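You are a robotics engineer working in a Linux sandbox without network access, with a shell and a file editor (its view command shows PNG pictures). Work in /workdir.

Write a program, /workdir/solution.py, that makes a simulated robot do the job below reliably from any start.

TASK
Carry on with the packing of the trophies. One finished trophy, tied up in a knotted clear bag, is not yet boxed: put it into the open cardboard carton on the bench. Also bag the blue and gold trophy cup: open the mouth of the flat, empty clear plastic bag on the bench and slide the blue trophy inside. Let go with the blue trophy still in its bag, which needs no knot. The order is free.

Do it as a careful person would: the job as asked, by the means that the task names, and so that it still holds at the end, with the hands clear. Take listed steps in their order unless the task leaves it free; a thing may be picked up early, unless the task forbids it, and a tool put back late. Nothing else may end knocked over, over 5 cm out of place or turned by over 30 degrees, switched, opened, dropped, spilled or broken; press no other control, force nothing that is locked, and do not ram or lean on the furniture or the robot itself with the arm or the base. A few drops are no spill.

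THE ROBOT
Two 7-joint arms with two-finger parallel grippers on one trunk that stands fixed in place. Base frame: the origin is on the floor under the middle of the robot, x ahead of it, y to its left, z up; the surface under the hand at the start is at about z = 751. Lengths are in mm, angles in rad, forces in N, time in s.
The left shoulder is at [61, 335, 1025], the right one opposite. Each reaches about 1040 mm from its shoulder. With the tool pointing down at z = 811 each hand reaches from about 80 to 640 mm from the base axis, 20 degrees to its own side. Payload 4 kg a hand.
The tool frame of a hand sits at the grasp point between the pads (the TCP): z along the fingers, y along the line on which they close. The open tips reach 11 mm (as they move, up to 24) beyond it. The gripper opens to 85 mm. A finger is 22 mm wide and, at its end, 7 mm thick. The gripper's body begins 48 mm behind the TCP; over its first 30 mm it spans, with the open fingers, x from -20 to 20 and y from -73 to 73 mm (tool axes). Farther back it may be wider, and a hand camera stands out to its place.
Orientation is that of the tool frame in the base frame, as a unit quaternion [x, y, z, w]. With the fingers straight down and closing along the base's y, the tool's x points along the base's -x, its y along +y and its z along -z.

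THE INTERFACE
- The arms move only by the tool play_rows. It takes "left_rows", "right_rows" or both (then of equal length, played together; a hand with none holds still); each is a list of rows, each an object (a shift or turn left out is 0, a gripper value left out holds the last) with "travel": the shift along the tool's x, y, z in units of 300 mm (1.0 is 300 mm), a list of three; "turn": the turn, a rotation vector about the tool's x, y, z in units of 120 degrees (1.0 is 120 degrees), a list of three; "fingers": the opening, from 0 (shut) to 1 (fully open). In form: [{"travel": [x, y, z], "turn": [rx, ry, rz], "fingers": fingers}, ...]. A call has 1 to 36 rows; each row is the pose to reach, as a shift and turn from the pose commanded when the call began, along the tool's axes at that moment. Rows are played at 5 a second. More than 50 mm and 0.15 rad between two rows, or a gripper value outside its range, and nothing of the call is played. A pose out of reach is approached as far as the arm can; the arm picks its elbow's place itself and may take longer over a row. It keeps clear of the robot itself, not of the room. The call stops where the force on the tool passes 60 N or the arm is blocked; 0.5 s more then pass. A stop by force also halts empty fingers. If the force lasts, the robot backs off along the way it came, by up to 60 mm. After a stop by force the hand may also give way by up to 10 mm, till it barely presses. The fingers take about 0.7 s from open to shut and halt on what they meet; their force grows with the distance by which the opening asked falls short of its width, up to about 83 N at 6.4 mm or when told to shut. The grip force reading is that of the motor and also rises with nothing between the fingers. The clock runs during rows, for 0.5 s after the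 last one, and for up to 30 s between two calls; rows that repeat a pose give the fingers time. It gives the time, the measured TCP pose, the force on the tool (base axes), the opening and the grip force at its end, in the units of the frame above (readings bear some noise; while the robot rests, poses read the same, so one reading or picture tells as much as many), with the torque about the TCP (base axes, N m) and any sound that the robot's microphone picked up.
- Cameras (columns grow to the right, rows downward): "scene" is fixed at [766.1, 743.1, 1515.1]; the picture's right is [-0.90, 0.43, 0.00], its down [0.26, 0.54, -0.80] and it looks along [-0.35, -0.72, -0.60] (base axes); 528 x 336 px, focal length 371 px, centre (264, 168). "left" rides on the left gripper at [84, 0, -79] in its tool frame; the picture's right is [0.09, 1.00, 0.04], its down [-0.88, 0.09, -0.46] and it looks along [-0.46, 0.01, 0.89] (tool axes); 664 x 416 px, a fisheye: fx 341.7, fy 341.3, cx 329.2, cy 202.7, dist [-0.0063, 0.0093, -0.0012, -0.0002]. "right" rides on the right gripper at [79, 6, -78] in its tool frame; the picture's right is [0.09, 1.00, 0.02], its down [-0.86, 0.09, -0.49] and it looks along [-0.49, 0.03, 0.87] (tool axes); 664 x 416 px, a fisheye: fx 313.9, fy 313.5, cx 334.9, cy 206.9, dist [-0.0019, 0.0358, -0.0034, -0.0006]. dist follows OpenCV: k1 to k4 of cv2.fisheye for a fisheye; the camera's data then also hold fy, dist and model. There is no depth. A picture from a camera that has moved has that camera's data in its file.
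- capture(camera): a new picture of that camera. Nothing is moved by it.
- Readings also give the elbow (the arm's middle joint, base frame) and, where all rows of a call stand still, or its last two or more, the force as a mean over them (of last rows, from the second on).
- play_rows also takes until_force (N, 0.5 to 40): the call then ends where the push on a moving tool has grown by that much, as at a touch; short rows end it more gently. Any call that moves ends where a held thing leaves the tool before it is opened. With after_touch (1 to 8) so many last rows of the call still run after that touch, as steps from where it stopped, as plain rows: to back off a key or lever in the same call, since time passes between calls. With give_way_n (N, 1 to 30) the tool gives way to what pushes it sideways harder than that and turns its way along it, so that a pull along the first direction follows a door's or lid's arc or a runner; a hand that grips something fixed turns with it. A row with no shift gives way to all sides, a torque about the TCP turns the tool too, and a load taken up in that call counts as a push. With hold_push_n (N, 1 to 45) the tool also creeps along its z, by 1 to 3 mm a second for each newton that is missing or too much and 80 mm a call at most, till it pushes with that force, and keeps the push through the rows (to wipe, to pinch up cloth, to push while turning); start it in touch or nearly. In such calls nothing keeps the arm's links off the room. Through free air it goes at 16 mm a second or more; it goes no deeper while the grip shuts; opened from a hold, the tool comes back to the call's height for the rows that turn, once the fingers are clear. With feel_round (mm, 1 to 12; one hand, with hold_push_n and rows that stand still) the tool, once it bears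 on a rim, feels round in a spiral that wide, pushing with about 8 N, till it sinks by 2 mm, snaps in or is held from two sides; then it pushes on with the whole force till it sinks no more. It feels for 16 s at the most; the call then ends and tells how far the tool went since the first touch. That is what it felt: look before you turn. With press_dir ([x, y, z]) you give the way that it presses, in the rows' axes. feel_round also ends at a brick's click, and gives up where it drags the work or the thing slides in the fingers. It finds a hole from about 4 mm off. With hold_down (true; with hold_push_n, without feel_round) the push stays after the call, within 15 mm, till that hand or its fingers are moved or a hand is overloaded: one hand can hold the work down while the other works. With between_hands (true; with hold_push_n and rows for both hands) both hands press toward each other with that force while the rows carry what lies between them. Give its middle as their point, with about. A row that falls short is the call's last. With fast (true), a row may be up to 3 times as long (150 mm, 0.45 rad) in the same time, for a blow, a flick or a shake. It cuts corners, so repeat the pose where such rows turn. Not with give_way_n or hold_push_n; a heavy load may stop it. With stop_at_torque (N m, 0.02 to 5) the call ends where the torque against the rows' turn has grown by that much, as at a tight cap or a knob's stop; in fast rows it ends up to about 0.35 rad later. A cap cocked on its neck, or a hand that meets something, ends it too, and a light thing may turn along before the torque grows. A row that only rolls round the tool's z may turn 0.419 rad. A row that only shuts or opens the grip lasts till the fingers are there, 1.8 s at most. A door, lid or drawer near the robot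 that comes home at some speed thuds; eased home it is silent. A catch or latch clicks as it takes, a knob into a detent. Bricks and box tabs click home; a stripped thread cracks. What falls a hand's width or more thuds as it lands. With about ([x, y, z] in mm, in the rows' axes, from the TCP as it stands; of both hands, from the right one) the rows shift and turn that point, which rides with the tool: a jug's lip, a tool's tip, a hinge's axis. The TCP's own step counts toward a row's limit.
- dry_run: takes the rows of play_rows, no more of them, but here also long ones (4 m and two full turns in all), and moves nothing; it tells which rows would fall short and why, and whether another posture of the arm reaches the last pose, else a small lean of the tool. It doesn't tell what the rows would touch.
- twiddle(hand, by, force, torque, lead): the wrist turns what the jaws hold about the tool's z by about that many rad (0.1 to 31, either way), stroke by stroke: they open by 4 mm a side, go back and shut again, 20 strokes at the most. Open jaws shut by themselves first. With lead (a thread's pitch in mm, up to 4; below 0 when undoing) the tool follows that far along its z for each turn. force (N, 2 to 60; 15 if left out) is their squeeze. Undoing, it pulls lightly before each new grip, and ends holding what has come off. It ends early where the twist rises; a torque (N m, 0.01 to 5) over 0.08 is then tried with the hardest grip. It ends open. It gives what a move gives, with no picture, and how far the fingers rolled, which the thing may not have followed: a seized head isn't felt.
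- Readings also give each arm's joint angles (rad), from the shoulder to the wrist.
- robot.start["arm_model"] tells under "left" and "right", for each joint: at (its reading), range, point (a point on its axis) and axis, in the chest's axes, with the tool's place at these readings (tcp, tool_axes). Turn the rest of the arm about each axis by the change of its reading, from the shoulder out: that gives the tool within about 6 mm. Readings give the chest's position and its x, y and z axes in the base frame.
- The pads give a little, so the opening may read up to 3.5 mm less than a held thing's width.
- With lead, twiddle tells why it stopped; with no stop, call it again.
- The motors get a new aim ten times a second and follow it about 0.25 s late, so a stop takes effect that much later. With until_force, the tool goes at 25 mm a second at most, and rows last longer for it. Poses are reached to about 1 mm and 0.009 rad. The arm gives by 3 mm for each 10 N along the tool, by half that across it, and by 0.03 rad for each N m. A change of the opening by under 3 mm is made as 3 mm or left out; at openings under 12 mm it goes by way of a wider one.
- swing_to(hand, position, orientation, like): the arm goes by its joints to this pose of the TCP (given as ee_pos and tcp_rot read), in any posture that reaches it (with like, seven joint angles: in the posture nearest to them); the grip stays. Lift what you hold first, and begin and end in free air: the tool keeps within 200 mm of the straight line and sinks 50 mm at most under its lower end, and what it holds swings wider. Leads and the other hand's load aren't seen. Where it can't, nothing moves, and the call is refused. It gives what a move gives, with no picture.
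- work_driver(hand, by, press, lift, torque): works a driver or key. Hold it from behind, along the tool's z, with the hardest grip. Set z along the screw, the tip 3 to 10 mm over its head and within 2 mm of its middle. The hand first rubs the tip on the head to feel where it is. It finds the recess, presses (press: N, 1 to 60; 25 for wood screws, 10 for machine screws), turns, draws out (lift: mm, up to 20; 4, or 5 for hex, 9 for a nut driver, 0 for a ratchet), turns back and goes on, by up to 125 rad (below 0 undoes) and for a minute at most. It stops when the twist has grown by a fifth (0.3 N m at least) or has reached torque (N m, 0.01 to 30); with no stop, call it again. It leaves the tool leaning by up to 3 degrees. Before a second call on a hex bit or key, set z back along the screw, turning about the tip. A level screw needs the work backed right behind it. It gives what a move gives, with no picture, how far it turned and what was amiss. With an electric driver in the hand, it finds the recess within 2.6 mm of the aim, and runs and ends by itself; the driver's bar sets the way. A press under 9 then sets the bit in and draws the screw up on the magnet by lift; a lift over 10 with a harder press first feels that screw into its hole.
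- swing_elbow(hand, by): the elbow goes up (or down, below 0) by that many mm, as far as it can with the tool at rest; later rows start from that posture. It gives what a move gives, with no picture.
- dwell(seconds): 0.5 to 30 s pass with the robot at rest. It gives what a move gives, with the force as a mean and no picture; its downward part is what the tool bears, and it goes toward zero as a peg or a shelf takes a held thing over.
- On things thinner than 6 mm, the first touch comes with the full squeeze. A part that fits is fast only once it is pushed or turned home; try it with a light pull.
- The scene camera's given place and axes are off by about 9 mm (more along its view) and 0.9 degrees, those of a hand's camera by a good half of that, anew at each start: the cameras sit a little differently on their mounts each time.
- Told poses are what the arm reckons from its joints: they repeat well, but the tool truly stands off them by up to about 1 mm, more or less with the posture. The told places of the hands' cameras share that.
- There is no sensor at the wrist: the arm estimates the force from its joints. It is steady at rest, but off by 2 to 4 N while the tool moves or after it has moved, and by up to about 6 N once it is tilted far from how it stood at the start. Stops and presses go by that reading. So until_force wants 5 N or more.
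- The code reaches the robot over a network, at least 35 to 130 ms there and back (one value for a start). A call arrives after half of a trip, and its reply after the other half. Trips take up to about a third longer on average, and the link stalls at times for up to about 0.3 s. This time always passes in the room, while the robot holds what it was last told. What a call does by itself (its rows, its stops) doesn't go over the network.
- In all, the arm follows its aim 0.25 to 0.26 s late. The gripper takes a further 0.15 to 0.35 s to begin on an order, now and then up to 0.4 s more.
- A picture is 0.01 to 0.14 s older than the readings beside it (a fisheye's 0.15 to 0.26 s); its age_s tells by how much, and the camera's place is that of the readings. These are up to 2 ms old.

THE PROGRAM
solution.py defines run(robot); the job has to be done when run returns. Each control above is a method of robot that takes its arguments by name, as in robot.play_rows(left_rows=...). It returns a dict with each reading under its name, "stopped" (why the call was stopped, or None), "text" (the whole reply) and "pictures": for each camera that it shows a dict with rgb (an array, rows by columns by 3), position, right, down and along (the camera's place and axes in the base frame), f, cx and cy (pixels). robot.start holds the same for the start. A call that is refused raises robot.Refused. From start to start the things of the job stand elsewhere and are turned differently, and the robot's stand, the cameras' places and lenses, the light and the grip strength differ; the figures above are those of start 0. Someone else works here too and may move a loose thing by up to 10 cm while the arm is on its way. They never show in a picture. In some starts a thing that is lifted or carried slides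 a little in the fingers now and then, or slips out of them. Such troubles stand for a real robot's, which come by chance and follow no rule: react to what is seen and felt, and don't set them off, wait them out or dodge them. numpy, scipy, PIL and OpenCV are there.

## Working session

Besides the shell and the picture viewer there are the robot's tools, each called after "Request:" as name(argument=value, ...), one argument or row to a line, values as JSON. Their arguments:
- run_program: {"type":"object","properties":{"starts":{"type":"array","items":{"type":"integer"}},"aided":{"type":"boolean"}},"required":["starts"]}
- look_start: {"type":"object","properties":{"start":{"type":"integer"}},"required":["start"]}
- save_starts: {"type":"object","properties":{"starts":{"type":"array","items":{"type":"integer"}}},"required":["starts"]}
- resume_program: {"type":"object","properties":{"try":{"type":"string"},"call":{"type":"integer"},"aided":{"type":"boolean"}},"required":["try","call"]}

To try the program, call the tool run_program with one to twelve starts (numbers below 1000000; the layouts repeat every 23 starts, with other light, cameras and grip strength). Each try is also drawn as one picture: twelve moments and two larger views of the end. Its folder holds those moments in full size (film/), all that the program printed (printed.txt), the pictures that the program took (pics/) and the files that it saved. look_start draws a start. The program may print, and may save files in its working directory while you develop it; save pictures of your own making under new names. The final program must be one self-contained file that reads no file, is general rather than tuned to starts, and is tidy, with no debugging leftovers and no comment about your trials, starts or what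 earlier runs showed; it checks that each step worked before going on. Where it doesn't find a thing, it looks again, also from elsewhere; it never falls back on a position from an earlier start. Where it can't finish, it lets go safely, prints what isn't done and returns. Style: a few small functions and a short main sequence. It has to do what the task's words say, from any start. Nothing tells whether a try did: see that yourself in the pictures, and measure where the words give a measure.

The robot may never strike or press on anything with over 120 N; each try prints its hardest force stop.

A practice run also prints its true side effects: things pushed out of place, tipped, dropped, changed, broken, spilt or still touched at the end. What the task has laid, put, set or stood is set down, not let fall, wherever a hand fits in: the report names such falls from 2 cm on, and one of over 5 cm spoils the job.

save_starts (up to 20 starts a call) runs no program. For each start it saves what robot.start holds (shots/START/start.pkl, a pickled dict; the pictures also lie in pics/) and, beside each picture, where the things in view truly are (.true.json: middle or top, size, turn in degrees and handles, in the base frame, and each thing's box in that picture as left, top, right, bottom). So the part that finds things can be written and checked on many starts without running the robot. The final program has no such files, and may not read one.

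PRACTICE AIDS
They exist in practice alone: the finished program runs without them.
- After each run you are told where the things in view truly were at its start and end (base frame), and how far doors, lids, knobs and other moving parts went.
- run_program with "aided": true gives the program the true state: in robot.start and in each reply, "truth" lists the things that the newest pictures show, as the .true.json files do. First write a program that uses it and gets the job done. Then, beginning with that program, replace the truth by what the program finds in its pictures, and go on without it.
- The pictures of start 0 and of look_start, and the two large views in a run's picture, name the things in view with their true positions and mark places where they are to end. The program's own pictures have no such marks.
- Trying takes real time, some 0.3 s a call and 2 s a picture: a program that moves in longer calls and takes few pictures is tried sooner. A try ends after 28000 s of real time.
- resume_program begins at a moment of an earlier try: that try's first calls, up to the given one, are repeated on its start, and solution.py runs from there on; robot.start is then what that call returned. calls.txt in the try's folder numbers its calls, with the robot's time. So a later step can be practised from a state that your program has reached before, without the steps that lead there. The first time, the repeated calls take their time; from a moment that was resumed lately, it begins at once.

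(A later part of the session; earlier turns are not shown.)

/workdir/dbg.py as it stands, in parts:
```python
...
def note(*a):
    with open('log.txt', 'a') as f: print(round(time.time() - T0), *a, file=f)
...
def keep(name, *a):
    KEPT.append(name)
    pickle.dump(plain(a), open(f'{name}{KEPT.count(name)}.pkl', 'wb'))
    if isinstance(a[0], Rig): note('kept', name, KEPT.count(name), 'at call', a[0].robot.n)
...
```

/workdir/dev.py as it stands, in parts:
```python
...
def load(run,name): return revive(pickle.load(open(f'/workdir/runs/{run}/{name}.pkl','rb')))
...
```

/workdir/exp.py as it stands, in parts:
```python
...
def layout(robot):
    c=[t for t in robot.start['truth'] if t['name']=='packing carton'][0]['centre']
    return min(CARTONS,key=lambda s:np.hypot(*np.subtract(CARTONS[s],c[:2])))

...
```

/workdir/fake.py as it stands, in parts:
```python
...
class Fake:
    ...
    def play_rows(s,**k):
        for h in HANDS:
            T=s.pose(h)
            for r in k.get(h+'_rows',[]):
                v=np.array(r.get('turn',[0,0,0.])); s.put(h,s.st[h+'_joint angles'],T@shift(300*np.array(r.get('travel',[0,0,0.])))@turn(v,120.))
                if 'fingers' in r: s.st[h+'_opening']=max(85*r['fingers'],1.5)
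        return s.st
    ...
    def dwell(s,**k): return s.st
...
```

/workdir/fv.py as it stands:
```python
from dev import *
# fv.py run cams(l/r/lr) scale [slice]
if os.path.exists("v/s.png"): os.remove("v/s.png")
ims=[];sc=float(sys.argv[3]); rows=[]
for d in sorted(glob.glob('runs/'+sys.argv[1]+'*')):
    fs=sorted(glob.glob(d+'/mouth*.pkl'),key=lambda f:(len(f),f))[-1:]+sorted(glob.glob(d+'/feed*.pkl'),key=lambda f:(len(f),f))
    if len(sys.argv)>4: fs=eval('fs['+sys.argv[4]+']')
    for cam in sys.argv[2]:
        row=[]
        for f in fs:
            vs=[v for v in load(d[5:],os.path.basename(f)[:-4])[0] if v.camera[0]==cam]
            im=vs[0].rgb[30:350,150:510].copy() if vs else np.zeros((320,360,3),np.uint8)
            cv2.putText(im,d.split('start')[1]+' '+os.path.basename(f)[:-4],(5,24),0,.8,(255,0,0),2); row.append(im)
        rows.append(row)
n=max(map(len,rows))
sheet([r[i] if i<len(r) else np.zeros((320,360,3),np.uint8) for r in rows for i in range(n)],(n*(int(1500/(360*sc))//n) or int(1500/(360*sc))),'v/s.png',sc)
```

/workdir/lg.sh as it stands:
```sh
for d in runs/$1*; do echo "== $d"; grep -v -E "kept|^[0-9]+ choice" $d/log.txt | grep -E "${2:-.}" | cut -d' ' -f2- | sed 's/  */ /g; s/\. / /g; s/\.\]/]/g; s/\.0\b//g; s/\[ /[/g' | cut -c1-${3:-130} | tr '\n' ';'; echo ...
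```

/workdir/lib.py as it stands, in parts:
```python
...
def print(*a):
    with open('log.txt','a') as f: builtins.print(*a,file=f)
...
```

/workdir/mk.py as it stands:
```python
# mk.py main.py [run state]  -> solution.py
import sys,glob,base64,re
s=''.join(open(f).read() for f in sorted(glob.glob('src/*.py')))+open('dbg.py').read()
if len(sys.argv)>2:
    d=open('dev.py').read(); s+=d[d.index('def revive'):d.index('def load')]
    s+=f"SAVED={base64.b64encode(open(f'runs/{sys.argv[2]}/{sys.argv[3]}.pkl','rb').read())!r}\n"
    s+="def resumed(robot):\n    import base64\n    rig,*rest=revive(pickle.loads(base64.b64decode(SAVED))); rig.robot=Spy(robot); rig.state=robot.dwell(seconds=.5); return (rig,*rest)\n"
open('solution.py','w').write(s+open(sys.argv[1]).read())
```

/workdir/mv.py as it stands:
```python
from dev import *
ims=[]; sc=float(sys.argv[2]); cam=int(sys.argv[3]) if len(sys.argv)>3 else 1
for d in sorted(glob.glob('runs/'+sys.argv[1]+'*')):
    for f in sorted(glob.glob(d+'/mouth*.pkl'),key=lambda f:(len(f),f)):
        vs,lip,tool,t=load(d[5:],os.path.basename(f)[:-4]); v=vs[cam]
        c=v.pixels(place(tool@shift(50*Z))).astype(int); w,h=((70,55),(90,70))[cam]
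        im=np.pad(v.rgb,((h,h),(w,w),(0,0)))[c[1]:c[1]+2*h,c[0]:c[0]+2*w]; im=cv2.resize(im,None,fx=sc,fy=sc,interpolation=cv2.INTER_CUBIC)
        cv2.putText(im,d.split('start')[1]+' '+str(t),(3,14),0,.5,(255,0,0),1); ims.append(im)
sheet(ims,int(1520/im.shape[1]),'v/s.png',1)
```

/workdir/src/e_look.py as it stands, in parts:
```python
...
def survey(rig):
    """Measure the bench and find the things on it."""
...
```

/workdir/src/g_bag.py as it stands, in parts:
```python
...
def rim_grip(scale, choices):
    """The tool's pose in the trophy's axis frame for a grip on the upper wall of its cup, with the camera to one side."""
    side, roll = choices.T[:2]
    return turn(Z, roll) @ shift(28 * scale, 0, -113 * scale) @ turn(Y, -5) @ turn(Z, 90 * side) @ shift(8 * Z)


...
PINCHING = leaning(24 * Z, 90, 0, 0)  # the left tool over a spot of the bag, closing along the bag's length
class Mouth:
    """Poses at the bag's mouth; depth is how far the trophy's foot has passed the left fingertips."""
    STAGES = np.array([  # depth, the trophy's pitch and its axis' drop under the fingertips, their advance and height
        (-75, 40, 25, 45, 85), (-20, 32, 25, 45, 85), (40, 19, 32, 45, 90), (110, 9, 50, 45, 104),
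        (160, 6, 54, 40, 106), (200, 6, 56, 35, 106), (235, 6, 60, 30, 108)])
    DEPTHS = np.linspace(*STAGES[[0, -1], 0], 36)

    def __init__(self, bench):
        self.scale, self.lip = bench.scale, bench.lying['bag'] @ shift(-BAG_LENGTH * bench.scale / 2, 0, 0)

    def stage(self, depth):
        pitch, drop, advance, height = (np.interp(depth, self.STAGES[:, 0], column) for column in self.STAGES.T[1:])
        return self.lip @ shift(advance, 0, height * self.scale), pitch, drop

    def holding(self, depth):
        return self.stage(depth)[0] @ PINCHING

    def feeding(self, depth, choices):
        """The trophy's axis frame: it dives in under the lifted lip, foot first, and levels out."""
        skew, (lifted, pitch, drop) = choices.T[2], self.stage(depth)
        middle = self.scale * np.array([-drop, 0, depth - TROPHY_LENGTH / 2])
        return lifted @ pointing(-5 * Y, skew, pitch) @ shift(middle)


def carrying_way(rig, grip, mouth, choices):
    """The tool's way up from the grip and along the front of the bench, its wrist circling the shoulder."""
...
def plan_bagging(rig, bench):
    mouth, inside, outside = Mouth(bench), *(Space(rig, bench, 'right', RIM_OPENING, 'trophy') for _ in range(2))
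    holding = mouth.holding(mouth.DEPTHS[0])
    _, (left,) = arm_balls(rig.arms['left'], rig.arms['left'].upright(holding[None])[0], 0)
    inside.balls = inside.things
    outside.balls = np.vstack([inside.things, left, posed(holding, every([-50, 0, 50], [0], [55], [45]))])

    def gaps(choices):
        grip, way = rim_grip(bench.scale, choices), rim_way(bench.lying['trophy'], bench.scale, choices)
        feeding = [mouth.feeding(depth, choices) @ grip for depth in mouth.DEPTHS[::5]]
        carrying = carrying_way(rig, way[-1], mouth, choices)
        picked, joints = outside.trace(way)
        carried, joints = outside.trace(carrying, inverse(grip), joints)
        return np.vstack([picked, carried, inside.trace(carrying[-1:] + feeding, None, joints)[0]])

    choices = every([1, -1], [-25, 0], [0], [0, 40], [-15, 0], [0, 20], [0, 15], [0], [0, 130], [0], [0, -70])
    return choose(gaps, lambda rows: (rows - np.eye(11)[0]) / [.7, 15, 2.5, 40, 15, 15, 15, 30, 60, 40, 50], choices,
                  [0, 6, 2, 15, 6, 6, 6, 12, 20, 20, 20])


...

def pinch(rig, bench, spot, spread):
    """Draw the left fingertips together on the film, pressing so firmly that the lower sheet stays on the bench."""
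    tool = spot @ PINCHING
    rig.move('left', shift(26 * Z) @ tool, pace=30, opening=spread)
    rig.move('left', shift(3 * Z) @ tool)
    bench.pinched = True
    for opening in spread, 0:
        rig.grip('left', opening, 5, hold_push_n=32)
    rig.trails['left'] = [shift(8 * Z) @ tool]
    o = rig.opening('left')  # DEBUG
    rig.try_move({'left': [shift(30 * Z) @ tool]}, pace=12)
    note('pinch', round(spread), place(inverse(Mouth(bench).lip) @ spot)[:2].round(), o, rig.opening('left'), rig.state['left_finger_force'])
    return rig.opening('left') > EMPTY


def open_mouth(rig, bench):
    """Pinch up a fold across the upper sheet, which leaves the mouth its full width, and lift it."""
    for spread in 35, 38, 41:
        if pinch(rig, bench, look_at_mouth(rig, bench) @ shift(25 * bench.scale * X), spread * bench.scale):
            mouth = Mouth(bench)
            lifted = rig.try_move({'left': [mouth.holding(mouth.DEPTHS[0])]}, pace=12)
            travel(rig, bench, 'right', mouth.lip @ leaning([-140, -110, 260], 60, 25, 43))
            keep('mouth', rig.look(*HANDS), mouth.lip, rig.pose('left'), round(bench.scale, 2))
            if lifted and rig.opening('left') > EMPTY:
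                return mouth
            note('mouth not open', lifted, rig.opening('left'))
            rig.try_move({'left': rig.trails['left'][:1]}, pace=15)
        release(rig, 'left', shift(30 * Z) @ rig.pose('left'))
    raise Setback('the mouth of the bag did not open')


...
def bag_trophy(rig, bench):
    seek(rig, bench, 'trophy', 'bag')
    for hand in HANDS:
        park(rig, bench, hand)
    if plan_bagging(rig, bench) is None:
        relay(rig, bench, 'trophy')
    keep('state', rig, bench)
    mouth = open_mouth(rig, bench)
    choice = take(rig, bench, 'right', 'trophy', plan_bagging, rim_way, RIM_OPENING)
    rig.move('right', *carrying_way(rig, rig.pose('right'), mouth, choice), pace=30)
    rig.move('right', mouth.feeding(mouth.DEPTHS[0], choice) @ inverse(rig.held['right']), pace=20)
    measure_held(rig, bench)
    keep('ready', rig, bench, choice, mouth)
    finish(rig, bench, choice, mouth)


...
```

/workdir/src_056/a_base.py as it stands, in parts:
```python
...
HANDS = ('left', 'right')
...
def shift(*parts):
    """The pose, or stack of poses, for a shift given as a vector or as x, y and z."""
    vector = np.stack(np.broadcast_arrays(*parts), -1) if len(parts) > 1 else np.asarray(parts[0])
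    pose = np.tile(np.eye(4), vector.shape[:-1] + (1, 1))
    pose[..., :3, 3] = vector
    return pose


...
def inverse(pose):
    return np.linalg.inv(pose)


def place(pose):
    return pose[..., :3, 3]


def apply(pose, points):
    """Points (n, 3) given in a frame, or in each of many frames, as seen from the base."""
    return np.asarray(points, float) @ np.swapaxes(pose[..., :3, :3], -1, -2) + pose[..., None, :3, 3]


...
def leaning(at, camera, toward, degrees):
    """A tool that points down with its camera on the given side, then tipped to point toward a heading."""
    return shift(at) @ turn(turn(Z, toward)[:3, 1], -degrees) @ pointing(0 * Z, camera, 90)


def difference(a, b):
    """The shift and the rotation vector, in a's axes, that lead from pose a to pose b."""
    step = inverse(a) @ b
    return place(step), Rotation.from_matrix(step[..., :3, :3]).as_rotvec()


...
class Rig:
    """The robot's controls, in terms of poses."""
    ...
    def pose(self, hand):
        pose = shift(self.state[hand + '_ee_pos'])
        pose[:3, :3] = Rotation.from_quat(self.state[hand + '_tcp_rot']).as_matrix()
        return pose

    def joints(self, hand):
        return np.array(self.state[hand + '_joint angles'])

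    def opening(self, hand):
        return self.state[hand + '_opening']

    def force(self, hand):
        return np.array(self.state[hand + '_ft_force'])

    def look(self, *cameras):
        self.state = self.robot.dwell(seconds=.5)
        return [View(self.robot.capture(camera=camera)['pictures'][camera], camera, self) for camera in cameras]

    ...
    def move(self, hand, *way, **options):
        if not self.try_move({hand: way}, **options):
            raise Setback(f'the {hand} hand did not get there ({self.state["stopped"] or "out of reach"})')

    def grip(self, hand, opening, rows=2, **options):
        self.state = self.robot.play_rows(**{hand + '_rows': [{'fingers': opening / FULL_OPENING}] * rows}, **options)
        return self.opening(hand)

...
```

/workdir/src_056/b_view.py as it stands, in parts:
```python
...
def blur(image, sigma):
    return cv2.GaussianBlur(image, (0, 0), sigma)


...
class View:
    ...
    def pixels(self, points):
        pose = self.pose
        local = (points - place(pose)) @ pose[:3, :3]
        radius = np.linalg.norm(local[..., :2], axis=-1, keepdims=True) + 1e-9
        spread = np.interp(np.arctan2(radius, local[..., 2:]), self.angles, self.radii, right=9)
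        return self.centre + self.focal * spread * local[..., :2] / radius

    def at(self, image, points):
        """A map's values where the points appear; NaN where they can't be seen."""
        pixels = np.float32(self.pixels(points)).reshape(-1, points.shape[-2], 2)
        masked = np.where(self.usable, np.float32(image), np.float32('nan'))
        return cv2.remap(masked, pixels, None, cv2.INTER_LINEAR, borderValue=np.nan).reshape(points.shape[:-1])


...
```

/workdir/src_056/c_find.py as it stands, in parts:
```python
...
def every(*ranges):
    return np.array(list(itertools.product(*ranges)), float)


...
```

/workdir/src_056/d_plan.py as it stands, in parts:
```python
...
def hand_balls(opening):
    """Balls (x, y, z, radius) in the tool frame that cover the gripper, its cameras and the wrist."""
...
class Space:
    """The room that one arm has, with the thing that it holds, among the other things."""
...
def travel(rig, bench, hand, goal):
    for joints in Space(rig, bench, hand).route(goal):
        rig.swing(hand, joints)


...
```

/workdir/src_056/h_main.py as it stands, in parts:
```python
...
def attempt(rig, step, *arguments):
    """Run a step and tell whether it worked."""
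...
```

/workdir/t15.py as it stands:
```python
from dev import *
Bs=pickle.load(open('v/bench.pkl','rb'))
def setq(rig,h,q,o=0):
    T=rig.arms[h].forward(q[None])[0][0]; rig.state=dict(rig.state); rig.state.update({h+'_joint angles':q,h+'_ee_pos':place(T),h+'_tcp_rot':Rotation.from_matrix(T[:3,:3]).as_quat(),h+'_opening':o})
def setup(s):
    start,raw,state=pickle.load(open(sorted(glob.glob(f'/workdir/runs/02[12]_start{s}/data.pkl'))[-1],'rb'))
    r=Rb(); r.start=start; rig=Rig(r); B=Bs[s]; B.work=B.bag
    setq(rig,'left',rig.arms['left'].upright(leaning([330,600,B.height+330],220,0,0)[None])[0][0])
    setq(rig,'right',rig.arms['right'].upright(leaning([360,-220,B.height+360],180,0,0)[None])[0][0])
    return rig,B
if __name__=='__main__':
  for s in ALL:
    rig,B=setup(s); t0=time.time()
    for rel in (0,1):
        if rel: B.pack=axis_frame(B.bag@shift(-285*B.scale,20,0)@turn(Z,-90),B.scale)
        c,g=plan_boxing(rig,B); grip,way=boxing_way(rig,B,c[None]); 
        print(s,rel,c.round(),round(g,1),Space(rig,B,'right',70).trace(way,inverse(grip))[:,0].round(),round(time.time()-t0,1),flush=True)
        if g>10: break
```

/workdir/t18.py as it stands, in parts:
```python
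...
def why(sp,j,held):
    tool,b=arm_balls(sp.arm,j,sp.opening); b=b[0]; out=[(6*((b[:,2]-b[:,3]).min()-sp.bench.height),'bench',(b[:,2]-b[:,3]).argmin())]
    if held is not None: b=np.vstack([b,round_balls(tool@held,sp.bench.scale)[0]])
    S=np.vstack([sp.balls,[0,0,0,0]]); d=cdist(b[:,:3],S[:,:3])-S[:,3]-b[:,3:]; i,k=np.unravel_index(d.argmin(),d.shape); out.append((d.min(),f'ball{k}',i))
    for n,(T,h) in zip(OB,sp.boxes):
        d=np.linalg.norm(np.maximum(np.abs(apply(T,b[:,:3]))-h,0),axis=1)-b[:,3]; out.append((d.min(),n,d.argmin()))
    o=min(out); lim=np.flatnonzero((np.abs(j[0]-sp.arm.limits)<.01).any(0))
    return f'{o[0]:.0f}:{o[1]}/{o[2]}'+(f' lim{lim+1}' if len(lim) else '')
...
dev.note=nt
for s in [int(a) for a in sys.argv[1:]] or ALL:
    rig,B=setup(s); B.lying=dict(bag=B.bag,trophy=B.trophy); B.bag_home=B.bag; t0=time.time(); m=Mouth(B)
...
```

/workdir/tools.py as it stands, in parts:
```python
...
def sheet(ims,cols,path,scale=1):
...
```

```bash
cd /workdir; bash lg.sh 066 "pinch|STOP|SETB|feed (1[3-9]|2).*|not open" 90; python mv.py 066 1.35
```

```text
== runs/066_start24
STOP call 41 play_rows row 3 (left hand): the held thing left the tool; the commanded p [-;pinch 40 [24 -5] 0 0 43;pinch 43 [32 -3] 1.5 1.5 54.3;feed 22 True (1.5, [0, 0, 0]) (6.5, [3, 3, -2]);STOP call 98 play_rows row 4 (right hand): the force on the tool changed by as much as [1.;feed 182 False (1.5, [2, 1, -2]) (6.5, [0, 4, 1]);SETBACK the trophy did not slide into the bag 192.1;
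== runs/066_start27
pinch 38 [23 -4] 4.8 1.6 6.9;SETBACK the right hand did not get there (out of reach) 143.4;
== runs/066_start29
pinch 39 [24 -6] 5.2 1.6 57.8;feed 22 True (1.6, [-0, 1, 1]) (4.8, [-0, 1, -1]);feed 182 True (1.6, [2, -0, -2]) (4.4, [-6, 3, 2]);feed 235 True (1.6, [6, 0, 1]) (4.4, [-9, 3, -2]);STOP call 98 play_rows row 5 (right hand): the force on the tool changed by as much as [0.;
== runs/066_start30
pinch 40 [25 -6] 6.7 1.6 24.9;SETBACK the right arm has no clear way 127.5;
== runs/066_start32
pinch 35 [22 -3] 1.5 1.5 12.3;feed 22 True (1.5, [0, 2, 1]) (3.2, [1, 2, 0]);feed 182 True (1.5, [4, 1, -2]) (3.6, [-4, 4, 5]);feed 235 True (1.5, [2, 3, -2]) (3.2, [-1, 1, 1]);STOP call 99 play_rows row 4 (right hand): the force on the tool changed by as much as [2.;
== runs/066_start33
STOP call 41 play_rows row 3 (left hand): the held thing left the tool; the commanded p [0;pinch 40 [25 -5] 0 0 21.2;pinch 43 [41 -10] 2.9 1.4 25.9;feed 22 True (1.4, [0, 1, -1]) (6.5, [-0, 1, -2]);feed 182 True (1.4, [0, 1, 1]) (6.5, [-0, -1, -2]);feed 235 True (1.4, [2, 0, 2]) (6.5, [-4, 1, -3]);STOP call 105 play_rows row 5 (right hand): the force on the tool changed by as much as [0;
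```

View /workdir/v/s.png

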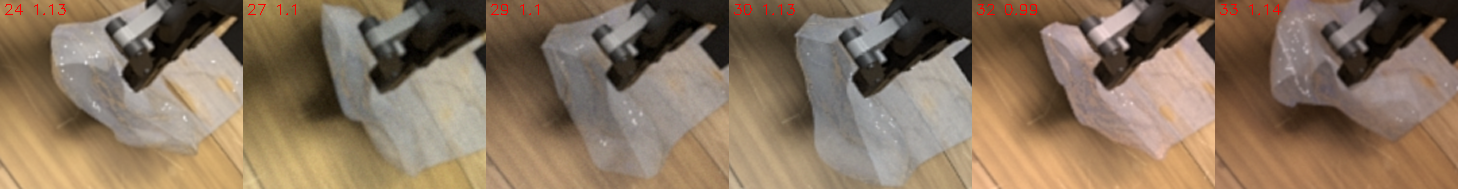

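```bash
cd /workdir && cat > t37.py <<'EOF'
from dev import *
A=[];B=[]
for r in sys.argv[1:]:
    vs,tool,held,new=load(r,'held1'); rig,bench,choice,mouth=load(r,'ready1'); tip=place(rig.pose('left')@shift(40*Z))
    for v,L,(w,h) in zip(vs,(A,B),((200,190),(84,80))):
        c=v.pixels(tip).astype(int); im=np.pad(v.rgb,((h,h),(w,w),(0,0)))[c[1]:c[1]+2*h,c[0]:c[0]+2*w]
        if L is B: im=np.rot90(im,-1 if choice[0]>0 else 1)
        im=cv2.resize(im,(250,230),interpolation=cv2.INTER_CUBIC); cv2.putText(im,r,(3,14),0,.5,(255,0,0),1); L.append(im)
sheet(A+B,len(A),'v/s.png',1)
EOF
python t37.py 058_start35 066_start29 066_start32 066_start24 066_start33 058_start31
```

```text
(no output)
```

View /workdir/v/s.png

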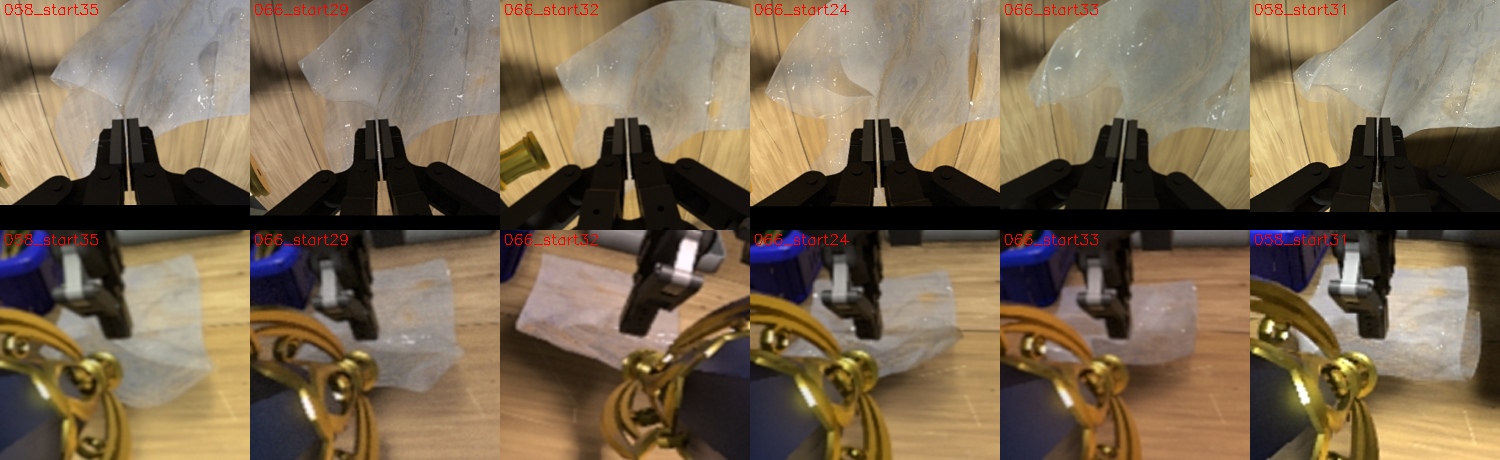

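```bash
cd /workdir && cat > t38.py <<'EOF'
from dev import *
for d in sorted(sum((glob.glob('runs/'+a+'*') for a in sys.argv[1:]),[])):
    out=[]
    for f in sorted(glob.glob(d+'/mouth*.pkl')):
        x=load(d[5:],os.path.basename(f)[:-4]); v=x[0][0]; tool=x[2] if len(x)==4 else x[1]
        tip=tool@inverse(PINCHING); film=blur(v.film,2)
        ref=np.nanmedian(v.at(film,apply(tip,every(range(20,61,10),range(0,41,10),[-30]))))
        a=np.nanmean(v.at(film,apply(tip,every(range(-14,-60,-2),[-15,-10,-5,0],[-20]))).reshape(-1,4),1)/ref
        out.append(f'{14+2*np.argmax(np.r_[a<.3,True])}/{ref:.2f}')
    print(d[5:].replace('_start',':'),*out,end=' | ')
EOF
python t38.py 058 061 062 066 2>/dev/null; python fv.py 066_start24 lr .68 1:
```

```text
058:24 48/0.36 | 058:31 30/0.37 | 058:35 44/0.34 | 061:24 36/0.44 38/0.38 30/0.34 30/0.37 | 061:26 50/0.33 44/0.31 30/0.33 42/0.34 42/0.32 | 061:28 36/0.33 38/0.32 24/0.32 32/0.33 | 061:31 48/0.38 44/0.37 24/0.38 48/0.37 | 061:33 50/0.34 44/0.30 60/0.33 60/0.34 34/0.35 | 061:40 50/0.37 60/0.36 22/0.38 38/0.35 48/0.36 | 062:23 24/0.39 | 062:24 38/0.37 | 062:25 48/0.37 | 062:26 36/0.32 | 062:27 42/0.33 | 062:28 40/0.30 | 062:29 46/0.32 | 062:30 44/0.30 | 062:31 60/0.38 | 062:32 60/0.35 | 062:33 44/0.32 | 062:34 42/0.36 | 066:24 38/0.33 | 066:27 40/0.33 | 066:29 42/0.30 | 066:30 46/0.30 | 066:32 36/0.34 | 066:33 42/0.30 | 
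```

View /workdir/v/s.png

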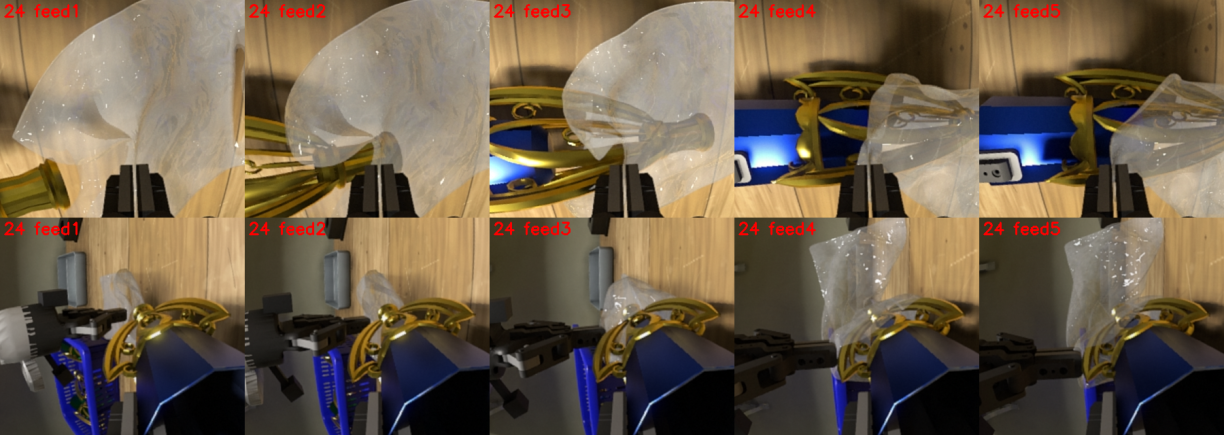

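```bash
cd /workdir && grep choice runs/066_start27/log.txt | tail -1 | sed 's/  */ /g; s/\. / /g' | cut -c1-200; tail -4 runs/066_start27/calls.txt; cat runs/066_start27/printed.txt | tail -3; J=1 python t18.py 27 | sed -n '1p;12,24p'
```

```text
248 choice [ 1 2 0 15 1 1 2 -5 4 4 -105.] [30 30 30 30 30 30 30 30 30 30 30 30 30 30 30 30 30 30 30 30 30 30 30 30 30 30 30 30 30 30 30 30 30 30 30 30 30 30 30 30 30 30 30.]
63 138.7 s play_rows
64 141.7 s play_rows
65 142.5 s play_rows
66 143.4 s play_rows
Setback: the right hand did not get there (out of reach)
27 1.1 [665 165] -4 0 [   1    4    0   -2    0    2    6    1   -1    1 -103] 30 0 43  hands (0, 235, 0, 2) 21
[ 0.6  0.6 -0.5  2.4  0.1 -1.  -1.4]
[ 1.1  0.4 -0.3  2.2 -0.8 -0.8 -1. ]
[ 1.2  0.3 -0.2  1.9 -1.6 -0.6 -0.4]
[ 1.1  0.4 -0.2  1.6 -2.2 -0.8  0.1]
[ 1.   0.4 -0.2  1.4 -2.4 -1.   0.2]
[ 1.2  0.6 -0.1  1.  -2.3 -1.4  0.1]
[ 1.2  0.6 -0.   1.2 -2.2 -1.2 -0.2]
[ 1.3  0.7  0.1  1.4 -2.  -1.1 -0.4]
[ 1.3  0.9  0.2  1.4 -1.8 -1.  -0.7]
[ 1.3  1.   0.3  1.4 -1.7 -1.  -0.9]
[ 1.3  1.1  0.3  1.4 -1.6 -1.  -0.9]
[ 1.2  1.1  0.3  1.3 -1.6 -0.9 -0.9]
[ 1.1  1.2  0.3  1.2 -1.6 -0.9 -0.9]
```

```bash
cd /workdir && cat > e41.py <<'EOF'

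def run(robot):
    rig,bench=resumed(robot); m=Mouth(bench); c=np.array([1,2,0,15,1,1,2,-5,4,4,-105.])
    goal=m.feeding(-75,c)@rim_grip(bench.scale,c)
    print(rig.joints('right'),[x.round(2) for x in difference(rig.pose('right'),goal)],rig.force('right'),robot.start['text'][:500])
EOF
python mk.py e41.py 066_start27 state1
```

```text
(no output)
```

Request:
resume_program(
  try="066_start27",
  call=66,
)

```text
start 27: the program ran to its end; ended at 144 s after 1 calls; force stops 0; side effects: stock cup is still touched; bag is still touched; stock cup lies mostly off the cloth; picture: runs/067_start27/film.png
truly, at the start (base frame, mm): knotted trophy pack middle [561.0, 432.0, 859.0], turned -3.0 degrees; packing carton middle [931.0, -489.0, 911.0], turned -113.0 degrees; trophy cup middle [509.0, -110.0, 869.0], turned 66.0 degrees; clear plastic bag middle [839.0, 147.0, 836.0]
truly, at the end (base frame, mm): knotted trophy pack middle [561.0, 432.0, 859.0], turned -3.0 degrees; packing carton middle [931.0, -489.0, 911.0], turned -113.0 degrees; trophy cup middle [504.0, 161.0, 1008.0], turned 5.0 degrees; clear plastic bag middle [807.0, 151.0, 864.0]; trophy cup middle [760.0, 465.0, 869.0], turned -105.0 degrees; trophy cup middle [1030.0, 324.0, 878.0], turned 156.0 degrees; weighing tray middle [1124.0, 71.0, 855.0], turned -5.0 degrees; shallow crate middle [1045.0, 451.0, 891.0], turned -5.0 degrees
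truly, parts that move: packing carton near flap turns from 0 (shut) to 140 (open) degrees: 140.2 at the start, 140.2 to 140.2 on the way, 140.2 at the end; packing carton right flap turns from 0 (shut) to 110 (open) degrees: 104 at the start, 104 to 104 on the way, 104 at the end; packing carton left flap turns from 0 (shut) to 125 (open) degrees: 125.1 at the start, 125.1 to 125.1 on the way, 125.1 at the end
[ 1.28  0.43  0.16  1.35 -2.54 -1.02  0.33] [array([-23.08, -40.67,  -5.06]), array([0.09, 0.16, 0.19])] [-3.1  0.8 -2.2] time: 143.4
left_ee_pos: [709.4, 160.6, 951.1]
left_tcp_rot: [0.737, 0.676, -0.002, -0.003]
left_ft_force: [-1.0, -0.2, -0.5]
left_wrist_torque: [0.1, -0.05, -0.24]
left_opening: 1.6
left_finger_force: 8.0
left_joint angles: [0.262, 1.025, 0.044, 0.492, -0.038, 1.634, -1.724]
left_elbow: [409.2, 242.1, 1243.1]
right_ee_pos: [440.4, 149.7, 1105.8]
right_tcp_rot: [0.707, -0.618, 0.219, -0.265]
right_ft_force: [-3.1, 0.9, -2.2]
right_wrist_torque: [-0.09, -0.48, -0.23]
right_opening: 6.4
right_fing
```

```bash
cd /workdir && cat > t39.py <<'EOF'
from t18 import *
rig,bench=load('066_start27','state1'); m=Mouth(bench); c=np.array([1,2,0,15,1,1,2,-5,4,4,-105.])
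P=shift([440.4,149.7,1105.8]); P[:3,:3]=Rotation.from_quat([0.707,-0.618,0.219,-0.265]).as_matrix()
print(difference(P,carrying_way(rig,P,m,c)[-1]))
setq(rig,'left',np.array([0.262,1.025,0.044,0.492,-0.038,1.634,-1.724])); print(why(Space(rig,bench,'right',6,'trophy'),np.array([[1.28,.43,.16,1.35,-2.54,-1.02,.33]]),None)); print(rig.arms['right'].limits)
EOF
sed -i 's/^for s in \[int(a) for a in sys.argv\[1:\]\] or ALL:/for s in ([int(a) for a in sys.argv[1:]] or ALL) if __name__=="__main__" else []:/' t18.py; python t39.py; sed -n 58,63p runs/066_start27/calls.txt | tr '\n' ';'
```

```text
(array([ 5.63, 10.54,  1.96]), array([-0.02, -0.05, -0.05]))
12:ball3/22
[[-2.97 -2.12 -2.97  0.3  -2.97 -1.96 -2.97]
 [ 2.97  2.12  2.97  2.45  2.97  1.96  2.97]]
58 127.4 s play_rows;59 128.4 s dwell;60 128.5 s capture;61 131.4 s play_rows;62 133.1 s play_rows;63 138.7 s play_rows;
```

```bash
cd /workdir && python - <<'EOF'
p='src/g_bag.py'; s=open(p).read()
s=s.replace("""    inside.balls = inside.things
""","""    inside.balls = np.vstack([inside.things, left[:-len(hand_balls(0))]])
""")
s=s.replace("(-75, 40, 25, 45, 85), (-20, 32, 25, 45, 85)","(-75, 35, 25, 45, 85), (-20, 31, 25, 45, 85)")
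s=s.replace("""            travel(rig, bench, 'right', mouth.lip @ leaning([-140, -110, 260], 60, 25, 43))
            keep('mouth', rig.look(*HANDS), mouth""","""            keep('mouth', rig.look('left'), mouth""")
s=s.replace("""    for opening in spread, 0:
        rig.grip('left', opening, 5, hold_push_n=32)
""","""    squeeze(rig, spread)
""")
s=s.replace("def pinch(rig, bench","""def squeeze(rig, spread):
    rig.grip('left', spread, 4, hold_push_n=10)
    rig.grip('left', 0, 3, hold_push_n=10)


def pinch(rig, bench""")
s=s.replace("""    rig.move('right', mouth.feeding(mouth.DEPTHS[0], choice) @ inverse""","""    keep('turning', rig.look('right'), rig.pose('left'))
    rig.move('right', mouth.feeding(mouth.DEPTHS[0], choice) @ inverse""")
open(p,'w').write(s)
EOF
python t18.py 27 33; cat > e42.py <<'EOF'

def firm(rig,spread):
    rig.state=rig.robot.play_rows(left_rows=[{'fingers':o/85} for o in [spread]*5+[8]*3],hold_push_n=28)
    note('pinch firm',rig.opening('left'),rig.force('left')[2],rig.robot.dwell(seconds=.5)['left_ft_force'][2])
    rig.grip('left',0,3,hold_push_n=4)
def run(robot):
    global squeeze
    if layout(robot) in (24,29,33,34,37): squeeze=firm
    rig = Rig(robot); bench = survey(rig)
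    attempt(rig, bag_trophy, bench)
EOF
cat exp.py e42.py > e.py; python mk.py e.py
```

```text
27 1.1 [665 165] -4 0 [  1  17   7  12   1   5  -1  10  -6  -6 -94] 30 0 42  hands (7, 235, 0, 2) 24
33 1.14 [549 128] 1 0 [  1   1   0  -1   0   1   1   2   8   0 -12] 30 0 43  hands (0, 235, 0, 2) 24
```

Request:
run_program(
  starts=[24,29,33,34,37,27,30,36,38,39],
  aided=true,
)

```text
start 24: the program ran to its end; ended at 199 s after 108 calls; force stops 0; side effects: none; picture: runs/068_start24/film.png
truly, at the start (base frame, mm): knotted trophy pack middle [386.0, 374.0, 891.0], turned 9.0 degrees; packing carton middle [770.0, -505.0, 945.0], turned -13.0 degrees; trophy cup middle [406.0, -204.0, 901.0], turned 90.0 degrees; clear plastic bag middle [725.0, 93.0, 867.0]; packing carton left flap middle [566.0, -457.0, 1093.0], turned to 125.1 degrees (shut 0.0, open 125.0)
truly, at the end (base frame, mm): knotted trophy pack middle [386.0, 374.0, 891.0], turned 9.0 degrees; packing carton middle [770.0, -505.0, 945.0], turned -13.0 degrees; trophy cup middle [701.0, 93.0, 901.0], turned -9.0 degrees; clear plastic bag middle [694.0, 76.0, 895.0]; trophy cup middle [614.0, 414.0, 901.0], turned -99.0 degrees; trophy cup middle [906.0, 293.0, 910.0], turned 161.0 degrees
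truly, parts that move: packing carton left flap turns from 0 (shut) to 125 (open) degrees: 125.1 at the start, 125.1 to 125.1 on the way, 125.1 at the end; packing carton rear flap turns from 0 (shut) to 110 (open) degrees: 96 at the start, 96 to 96 on the way, 96 at the end; packing carton near flap turns from 0 (shut) to 140 (open) degrees: 140.3 at the start, 140.3 to 140.3 on the way, 140.3 at the end

start 29: the program ran to its end; ended at 186 s after 98 calls; force stops 0; side effects: bag was pushed out of place; stock cup is still touched; bag is still touched; picture: runs/068_start29/film.png
truly, at the start (base frame, mm): knotted trophy pack middle [393.0, 397.0, 855.0], turned 5.0 degrees; packing carton middle [859.0, -574.0, 907.0], turned -41.0 degrees; trophy cup middle [400.0, -184.0, 864.0], turned 89.0 degrees; clear plastic bag middle [714.0, 103.0, 831.0]
truly, at the end (base frame, mm): knotted trophy pack middle [393.0, 397.0, 855.0], turned 5.0 degrees; packing carton middle [859.0, -574.0, 907.0], turned -41.0 degrees; trophy cup middle [653.0, 97.0, 883.0], turned -66.0 degrees; clear plastic bag middle [710.0, 65.0, 886.0]; trophy cup middle [610.0, 418.0, 864.0], turned -81.0 degrees; trophy cup middle [893.0, 294.0, 873.0], turned -162.0 degrees
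truly, parts that move: packing carton left flap turns from 0 (shut) to 125 (open) degrees: 125.1 at the start, 125.1 to 125.1 on the way, 125.1 at the end; packing carton near flap turns from 0 (shut) to 140 (open) degrees: 140.2 at the start, 140.2 to 140.2 on the way, 140.2 at the end
Setback: the trophy did not slide into the bag

start 33: the program ran to its end; ended at 195 s after 106 calls; force stops 0; side effects: bag was pushed out of place; picture: runs/068_start33/film.png
truly, at the start (base frame, mm): knotted trophy pack middle [391.0, 399.0, 892.0], turned 19.0 degrees; packing carton middle [850.0, -436.0, 946.0], turned 43.0 degrees; trophy cup middle [427.0, -174.0, 902.0], turned 92.0 degrees; clear plastic bag middle [732.0, 134.0, 868.0]; packing carton rear flap middle [737.0, -314.0, 1112.0], turned to 96.0 degrees (shut 0.0, open 110.0)
truly, at the end (base frame, mm): knotted trophy pack middle [391.0, 399.0, 892.0], turned 19.0 degrees; packing carton middle [850.0, -436.0, 946.0], turned 43.0 degrees; trophy cup middle [705.0, 132.0, 902.0], turned 10.0 degrees; clear plastic bag middle [687.0, 117.0, 897.0]; trophy cup middle [609.0, 451.0, 902.0], turned -97.0 degrees; trophy cup middle [905.0, 341.0, 911.0], turned 163.0 degrees
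truly, parts that move: packing carton rear flap turns from 0 (shut) to 110 (open) degrees: 96 at the start, 96 to 96 on the way, 96 at the end; packing carton left flap turns from 0 (shut) to 125 (open) degrees: 125.1 at the start, 125.1 to 125.1 on the way, 125.1 at the end

start 34: the program ran to its end; ended at 187 s after 107 calls; force stops 0; side effects: bag was pushed out of place; picture: runs/068_start34/film.png
truly, at the start (base frame, mm): knotted trophy pack middle [339.0, 346.0, 844.0], turned 6.0 degrees; packing carton middle [738.0, -484.0, 896.0], turned 83.0 degrees; trophy cup middle [370.0, -187.0, 853.0], turned 72.0 degrees; clear plastic bag middle [669.0, 106.0, 821.0]; packing carton rear flap middle [578.0, -465.0, 1057.0], turned to 96.0 degrees (shut 0.0, open 110.0)
truly, at the end (base frame, mm): knotted trophy pack middle [339.0, 346.0, 844.0], turned 6.0 degrees; packing carton middle [738.0, -484.0, 896.0], turned 83.0 degrees; trophy cup middle [645.0, 99.0, 854.0], turned -9.0 degrees; clear plastic bag middle [628.0, 89.0, 849.0]; trophy cup middle [554.0, 414.0, 853.0], turned -98.0 degrees; trophy cup middle [839.0, 304.0, 862.0], turned 162.0 degrees; shallow crate middle [839.0, 432.0, 875.0], turned 1.0 degrees
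truly, parts that move: packing carton rear flap turns from 0 (shut) to 110 (open) degrees: 96 at the start, 96 to 96 on the way, 96 at the end; packing carton right flap turns from 0 (shut) to 110 (open) degrees: 104 at the start, 104 to 104 on the way, 104 at the end; packing carton left flap turns from 0 (shut) to 125 (open) degrees: 125.1 at the start, 125.1 to 125.1 on the way, 125.1 at the end

start 37: the program ran to its end; ended at 192 s after 108 calls; force stops 0; side effects: stock cup is still touched; picture: runs/068_start37/film.png
truly, at the start (base frame, mm): knotted trophy pack middle [333.0, 365.0, 881.0], turned 22.0 degrees; packing carton middle [903.0, -524.0, 934.0], turned -78.0 degrees; trophy cup middle [362.0, -211.0, 890.0], turned 92.0 degrees; clear plastic bag middle [664.0, 95.0, 857.0]
truly, at the end (base frame, mm): knotted trophy pack middle [333.0, 365.0, 881.0], turned 22.0 degrees; packing carton middle [903.0, -524.0, 934.0], turned -78.0 degrees; trophy cup middle [560.0, 91.0, 895.0], turned -18.0 degrees; clear plastic bag middle [639.0, 91.0, 897.0]; trophy cup middle [543.0, 408.0, 890.0], turned -78.0 degrees; trophy cup middle [835.0, 300.0, 899.0], turned 163.0 degrees
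truly, parts that move: packing carton near flap turns from 0 (shut) to 140 (open) degrees: 140.3 at the start, 140.3 to 140.3 on the way, 140.3 at the end; packing carton right flap turns from 0 (shut) to 110 (open) degrees: 104 at the start, 104 to 104 on the way, 104 at the end; packing carton left flap turns from 0 (shut) to 125 (open) degrees: 125.1 at the start, 125.1 to 125.1 on the way, 125.1 at the end

start 27: the program ran to its end; ended at 160 s after 74 calls; force stops 0; side effects: bag is still touched; stock cup lies mostly off the cloth; picture: runs/068_start27/film.png
truly, at the start (base frame, mm): knotted trophy pack middle [561.0, 432.0, 859.0], turned -3.0 degrees; packing carton middle [931.0, -489.0, 911.0], turned -113.0 degrees; trophy cup middle [509.0, -110.0, 869.0], turned 66.0 degrees; clear plastic bag middle [839.0, 147.0, 836.0]
truly, at the end (base frame, mm): knotted trophy pack middle [561.0, 432.0, 859.0], turned -3.0 degrees; packing carton middle [931.0, -489.0, 911.0], turned -113.0 degrees; trophy cup middle [509.0, -110.0, 869.0], turned 66.0 degrees; clear plastic bag middle [813.0, 153.0, 859.0]; packing carton near flap middle [735.0, -407.0, 1044.0], turned to 140.2 degrees (shut 0.0, open 140.0); trophy cup middle [760.0, 465.0, 869.0], turned -105.0 degrees; trophy cup middle [1030.0, 324.0, 878.0], turned 156.0 degrees; weighing tray middle [1124.0, 71.0, 855.0], turned -5.0 degrees; bagged trophy middle [867.0, -460.0, 874.0]; shallow crate middle [1045.0, 451.0, 891.0], turned -5.0 degrees
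truly, parts that move: packing carton near flap turns from 0 (shut) to 140 (open) degrees: 140.2 at the start, 140.2 to 140.2 on the way, 140.2 at the end; packing carton right flap turns from 0 (shut) to 110 (open) degrees: 104 at the start, 104 to 104 on the way, 104 at the end; packing carton rear flap turns from 0 (shut) to 110 (open) degrees: 96 at the start, 96 to 96 on the way, 96 at the end; packing carton left flap turns from 0 (shut) to 125 (open) degrees: 125.1 at the start, 125.1 to 125.1 on the way, 125.1 at the end
Setback: the grip on the trophy failed

start 30: the program ran to its end; ended at 184 s after 84 calls; force stops 0; side effects: bag is still touched; stock cup lies mostly off the cloth; picture: runs/068_start30/film.png
truly, at the start (base frame, mm): knotted trophy pack middle [313.0, 289.0, 880.0], turned 22.0 degrees; packing carton middle [579.0, -646.0, 934.0], turned -88.0 degrees; trophy cup middle [321.0, -282.0, 890.0], turned 87.0 degrees; clear plastic bag middle [650.0, 2.0, 856.0]; packing carton left flap middle [572.0, -436.0, 1082.0], turned to 125.1 degrees (shut 0.0, open 125.0); packing carton near flap middle [359.0, -653.0, 1072.0], turned to 140.3 degrees (shut 0.0, open 140.0); trophy lid middle [502.0, -514.0, 902.0], turned -75.0 degrees
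truly, at the end (base frame, mm): knotted trophy pack middle [313.0, 289.0, 880.0], turned 22.0 degrees; packing carton middle [579.0, -646.0, 934.0], turned -88.0 degrees; trophy cup middle [320.0, -41.0, 890.0], turned 92.0 degrees; clear plastic bag middle [623.0, 10.0, 877.0]; packing carton near flap middle [359.0, -653.0, 1072.0], turned to 140.3 degrees (shut 0.0, open 140.0); packing carton left flap middle [572.0, -436.0, 1082.0], turned to 125.1 degrees (shut 0.0, open 125.0); trophy cup middle [554.0, 328.0, 890.0], turned -83.0 degrees; trophy lid middle [502.0, -514.0, 902.0], turned -75.0 degrees; bagged trophy middle [506.0, -646.0, 895.0]; trophy cup middle [840.0, 195.0, 899.0], turned 158.0 degrees; trophy cup middle [507.0, -648.0, 897.0], turned -75.0 degrees; packing carton right flap middle [585.0, -829.0, 1094.0], turned to 104.0 degrees (shut 0.0, open 110.0); packing carton rear flap middle [746.0, -640.0, 1101.0], turned to 96.0 degrees (shut 0.0, open 110.0)
truly, parts that move: packing carton left flap turns from 0 (shut) to 125 (open) degrees: 125.1 at the start, 125.1 to 125.1 on the way, 125.1 at the end; packing carton near flap turns from 0 (shut) to 140 (open) degrees: 140.3 at the start, 140.3 to 140.3 on the way, 140.3 at the end; packing carton rear flap turns from 0 (shut) to 110 (open) degrees: 96 at the start, 96 to 96 on the way, 96 at the end; packing carton right flap turns from 0 (shut) to 110 (open) degrees: 104 at the start, 104 to 104 on the way, 104 at the end
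Setback: the trophy lies where the right hand cannot take it

start 36: the program ran to its end; ended at 195 s after 108 calls; force stops 0; side effects: none; picture: runs/068_start36/film.png
truly, at the start (base frame, mm): knotted trophy pack middle [342.0, 280.0, 773.0], turned 28.0 degrees; packing carton middle [751.0, -451.0, 820.0], turned -132.0 degrees; trophy cup middle [367.0, -220.0, 782.0], turned 71.0 degrees; clear plastic bag middle [640.0, 39.0, 752.0]; packing carton near flap middle [608.0, -324.0, 940.0], turned to 140.3 degrees (shut 0.0, open 140.0); trophy cup middle [543.0, 317.0, 782.0], turned -80.0 degrees
truly, at the end (base frame, mm): knotted trophy pack middle [342.0, 280.0, 773.0], turned 28.0 degrees; packing carton middle [751.0, -451.0, 820.0], turned -132.0 degrees; trophy cup middle [624.0, 29.0, 782.0], turned 6.0 degrees; clear plastic bag middle [614.0, 24.0, 778.0]; trophy cup middle [543.0, 317.0, 782.0], turned -80.0 degrees; trophy cup middle [796.0, 211.0, 790.0], turned -161.0 degrees; packing carton near flap middle [608.0, -324.0, 940.0], turned to 140.3 degrees (shut 0.0, open 140.0); shallow crate middle [798.0, 328.0, 801.0], turned 0.0 degrees; trophy cup middle [801.0, 328.0, 789.0], turned -9.0 degrees; weighing tray middle [903.0, -5.0, 767.0], turned 0.0 degrees; trophy lid middle [913.0, 212.0, 794.0], turned -161.0 degrees
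truly, parts that move: packing carton near flap turns from 0 (shut) to 140 (open) degrees: 140.3 at the start, 140.3 to 140.3 on the way, 140.3 at the end; packing carton right flap turns from 0 (shut) to 110 (open) degrees: 104 at the start, 104 to 104 on the way, 104 at the end; packing carton rear flap turns from 0 (shut) to 110 (open) degrees: 96 at the start, 96 to 96 on the way, 96 at the end

start 38: the program ran to its end; ended at 182 s after 95 calls; force stops 0; side effects: bag was pushed out of place; stock cup is still touched; bag is still touched; picture: runs/068_start38/film.png
truly, at the start (base frame, mm): knotted trophy pack middle [407.0, 295.0, 873.0], turned 21.0 degrees; packing carton middle [817.0, -635.0, 927.0], turned 9.0 degrees; trophy cup middle [366.0, -287.0, 883.0], turned 66.0 degrees; clear plastic bag middle [702.0, -18.0, 849.0]
truly, at the end (base frame, mm): knotted trophy pack middle [407.0, 295.0, 873.0], turned 21.0 degrees; packing carton middle [817.0, -635.0, 927.0], turned 9.0 degrees; trophy cup middle [682.0, -27.0, 896.0], turned -86.0 degrees; clear plastic bag middle [675.0, -19.0, 893.0]; trophy cup middle [620.0, 309.0, 883.0], turned -85.0 degrees; trophy cup middle [898.0, 166.0, 892.0], turned 156.0 degrees; weighing tray middle [998.0, -94.0, 867.0], turned -5.0 degrees
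truly, parts that move: packing carton left flap turns from 0 (shut) to 125 (open) degrees: 125 at the start, 125 to 125 on the way, 125 at the end; packing carton rear flap turns from 0 (shut) to 110 (open) degrees: 96 at the start, 96 to 96 on the way, 96 at the end; packing carton near flap turns from 0 (shut) to 140 (open) degrees: 140.2 at the start, 140.2 to 140.2 on the way, 140.2 at the end
Setback: the trophy did not slide into the bag

start 39: the program ran to its end; ended at 197 s after 109 calls; force stops 0; side effects: none; picture: runs/068_start39/film.png
truly, at the start (base frame, mm): knotted trophy pack middle [417.0, 300.0, 859.0], turned 1.0 degrees; packing carton middle [717.0, -594.0, 911.0], turned -5.0 degrees; trophy cup middle [381.0, -258.0, 869.0], turned 85.0 degrees; clear plastic bag middle [712.0, 1.0, 836.0]; packing carton left flap middle [515.0, -576.0, 1054.0], turned to 125.1 degrees (shut 0.0, open 125.0); packing carton rear flap middle [731.0, -433.0, 1072.0], turned to 96.0 degrees (shut 0.0, open 110.0)
truly, at the end (base frame, mm): knotted trophy pack middle [417.0, 300.0, 859.0], turned 1.0 degrees; packing carton middle [717.0, -594.0, 911.0], turned -5.0 degrees; trophy cup middle [686.0, 7.0, 869.0], turned -14.0 degrees; clear plastic bag middle [675.0, -9.0, 865.0]; trophy cup middle [633.0, 319.0, 869.0], turned -85.0 degrees; trophy cup middle [903.0, 176.0, 878.0], turned -166.0 degrees
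truly, parts that move: packing carton left flap turns from 0 (shut) to 125 (open) degrees: 125.1 at the start, 125.1 to 125.1 on the way, 125.1 at the end; packing carton rear flap turns from 0 (shut) to 110 (open) degrees: 96 at the start, 96 to 96 on the way, 96 at the end; packing carton near flap turns from 0 (shut) to 140 (open) degrees: 140.2 at the start, 140.2 to 140.2 on the way, 140.2 at the end
```

```bash
cd /workdir; bash lg.sh 068 "pinch|left the|SETB|False|feed 235|not open" 70
```

```text
== runs/068_start24
pinch firm 8.5 27.4 27.5;pinch 40 [26 -6] 0.8 0.8 19.7;feed 235 True (0.8, [2, -0, 2]) (6.5, [-4, 4, -1]);
== runs/068_start27
pinch 38 [23 -5] 1.6 1.6 20.5;SETBACK the grip on the trophy failed 160.4;
== runs/068_start29
pinch firm 8.1 27.5 27.5;pinch 39 [25 -6] 0.8 0.8 30.3;feed 235 False (0.8, [1, 0, -2]) (4.8, [-3, 4, 1]);SETBACK the trophy did not slide into the bag 186.2;
== runs/068_start30
pinch 40 [25 -6] 1.6 1.3 5.2;SETBACK the trophy lies where the right hand cannot take it 183.9;
== runs/068_start33
pinch firm 6.8 27.9 27.9;pinch 40 [26 -4] 1.4 1.4 24.7;feed 235 True (1.4, [-0, 0, -0]) (6.5, [-2, 1, -2]);
== runs/068_start34
pinch firm 5.3 28.7 28.8;pinch 38 [23 -6] 1.2 1.2 92.4;feed 235 True (1.2, [3, -0, 0]) (5.6, [-6, 0, 1]);
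== runs/068_start36
pinch 35 [22 -4] 1.4 1.4 49.7;feed 235 True (1.4, [-2, -0, -1]) (3.6, [-4, 0, 0]);
== runs/068_start37
pinch firm 4.8 28.9 28.9;pinch 39 [23 -5] 1.7 1.7 33.4;feed 235 True (1.7, [5, -2, 2]) (4.8, [-2, -0, -1]);
== runs/068_start38
pinch 39 [25 -6] 0.7 0.7 46.4;feed 235 True (0.4, [1, -0, 1]) (3.3, [-3, 8, -2]);SETBACK the trophy did not slide into the bag 181.8;
== runs/068_start39
pinch 38 [26 -3] 1.3 1.3 10.1;feed 235 True (0.8, [6, 1, 1]) (6.3, [-6, 0, 0]);
```

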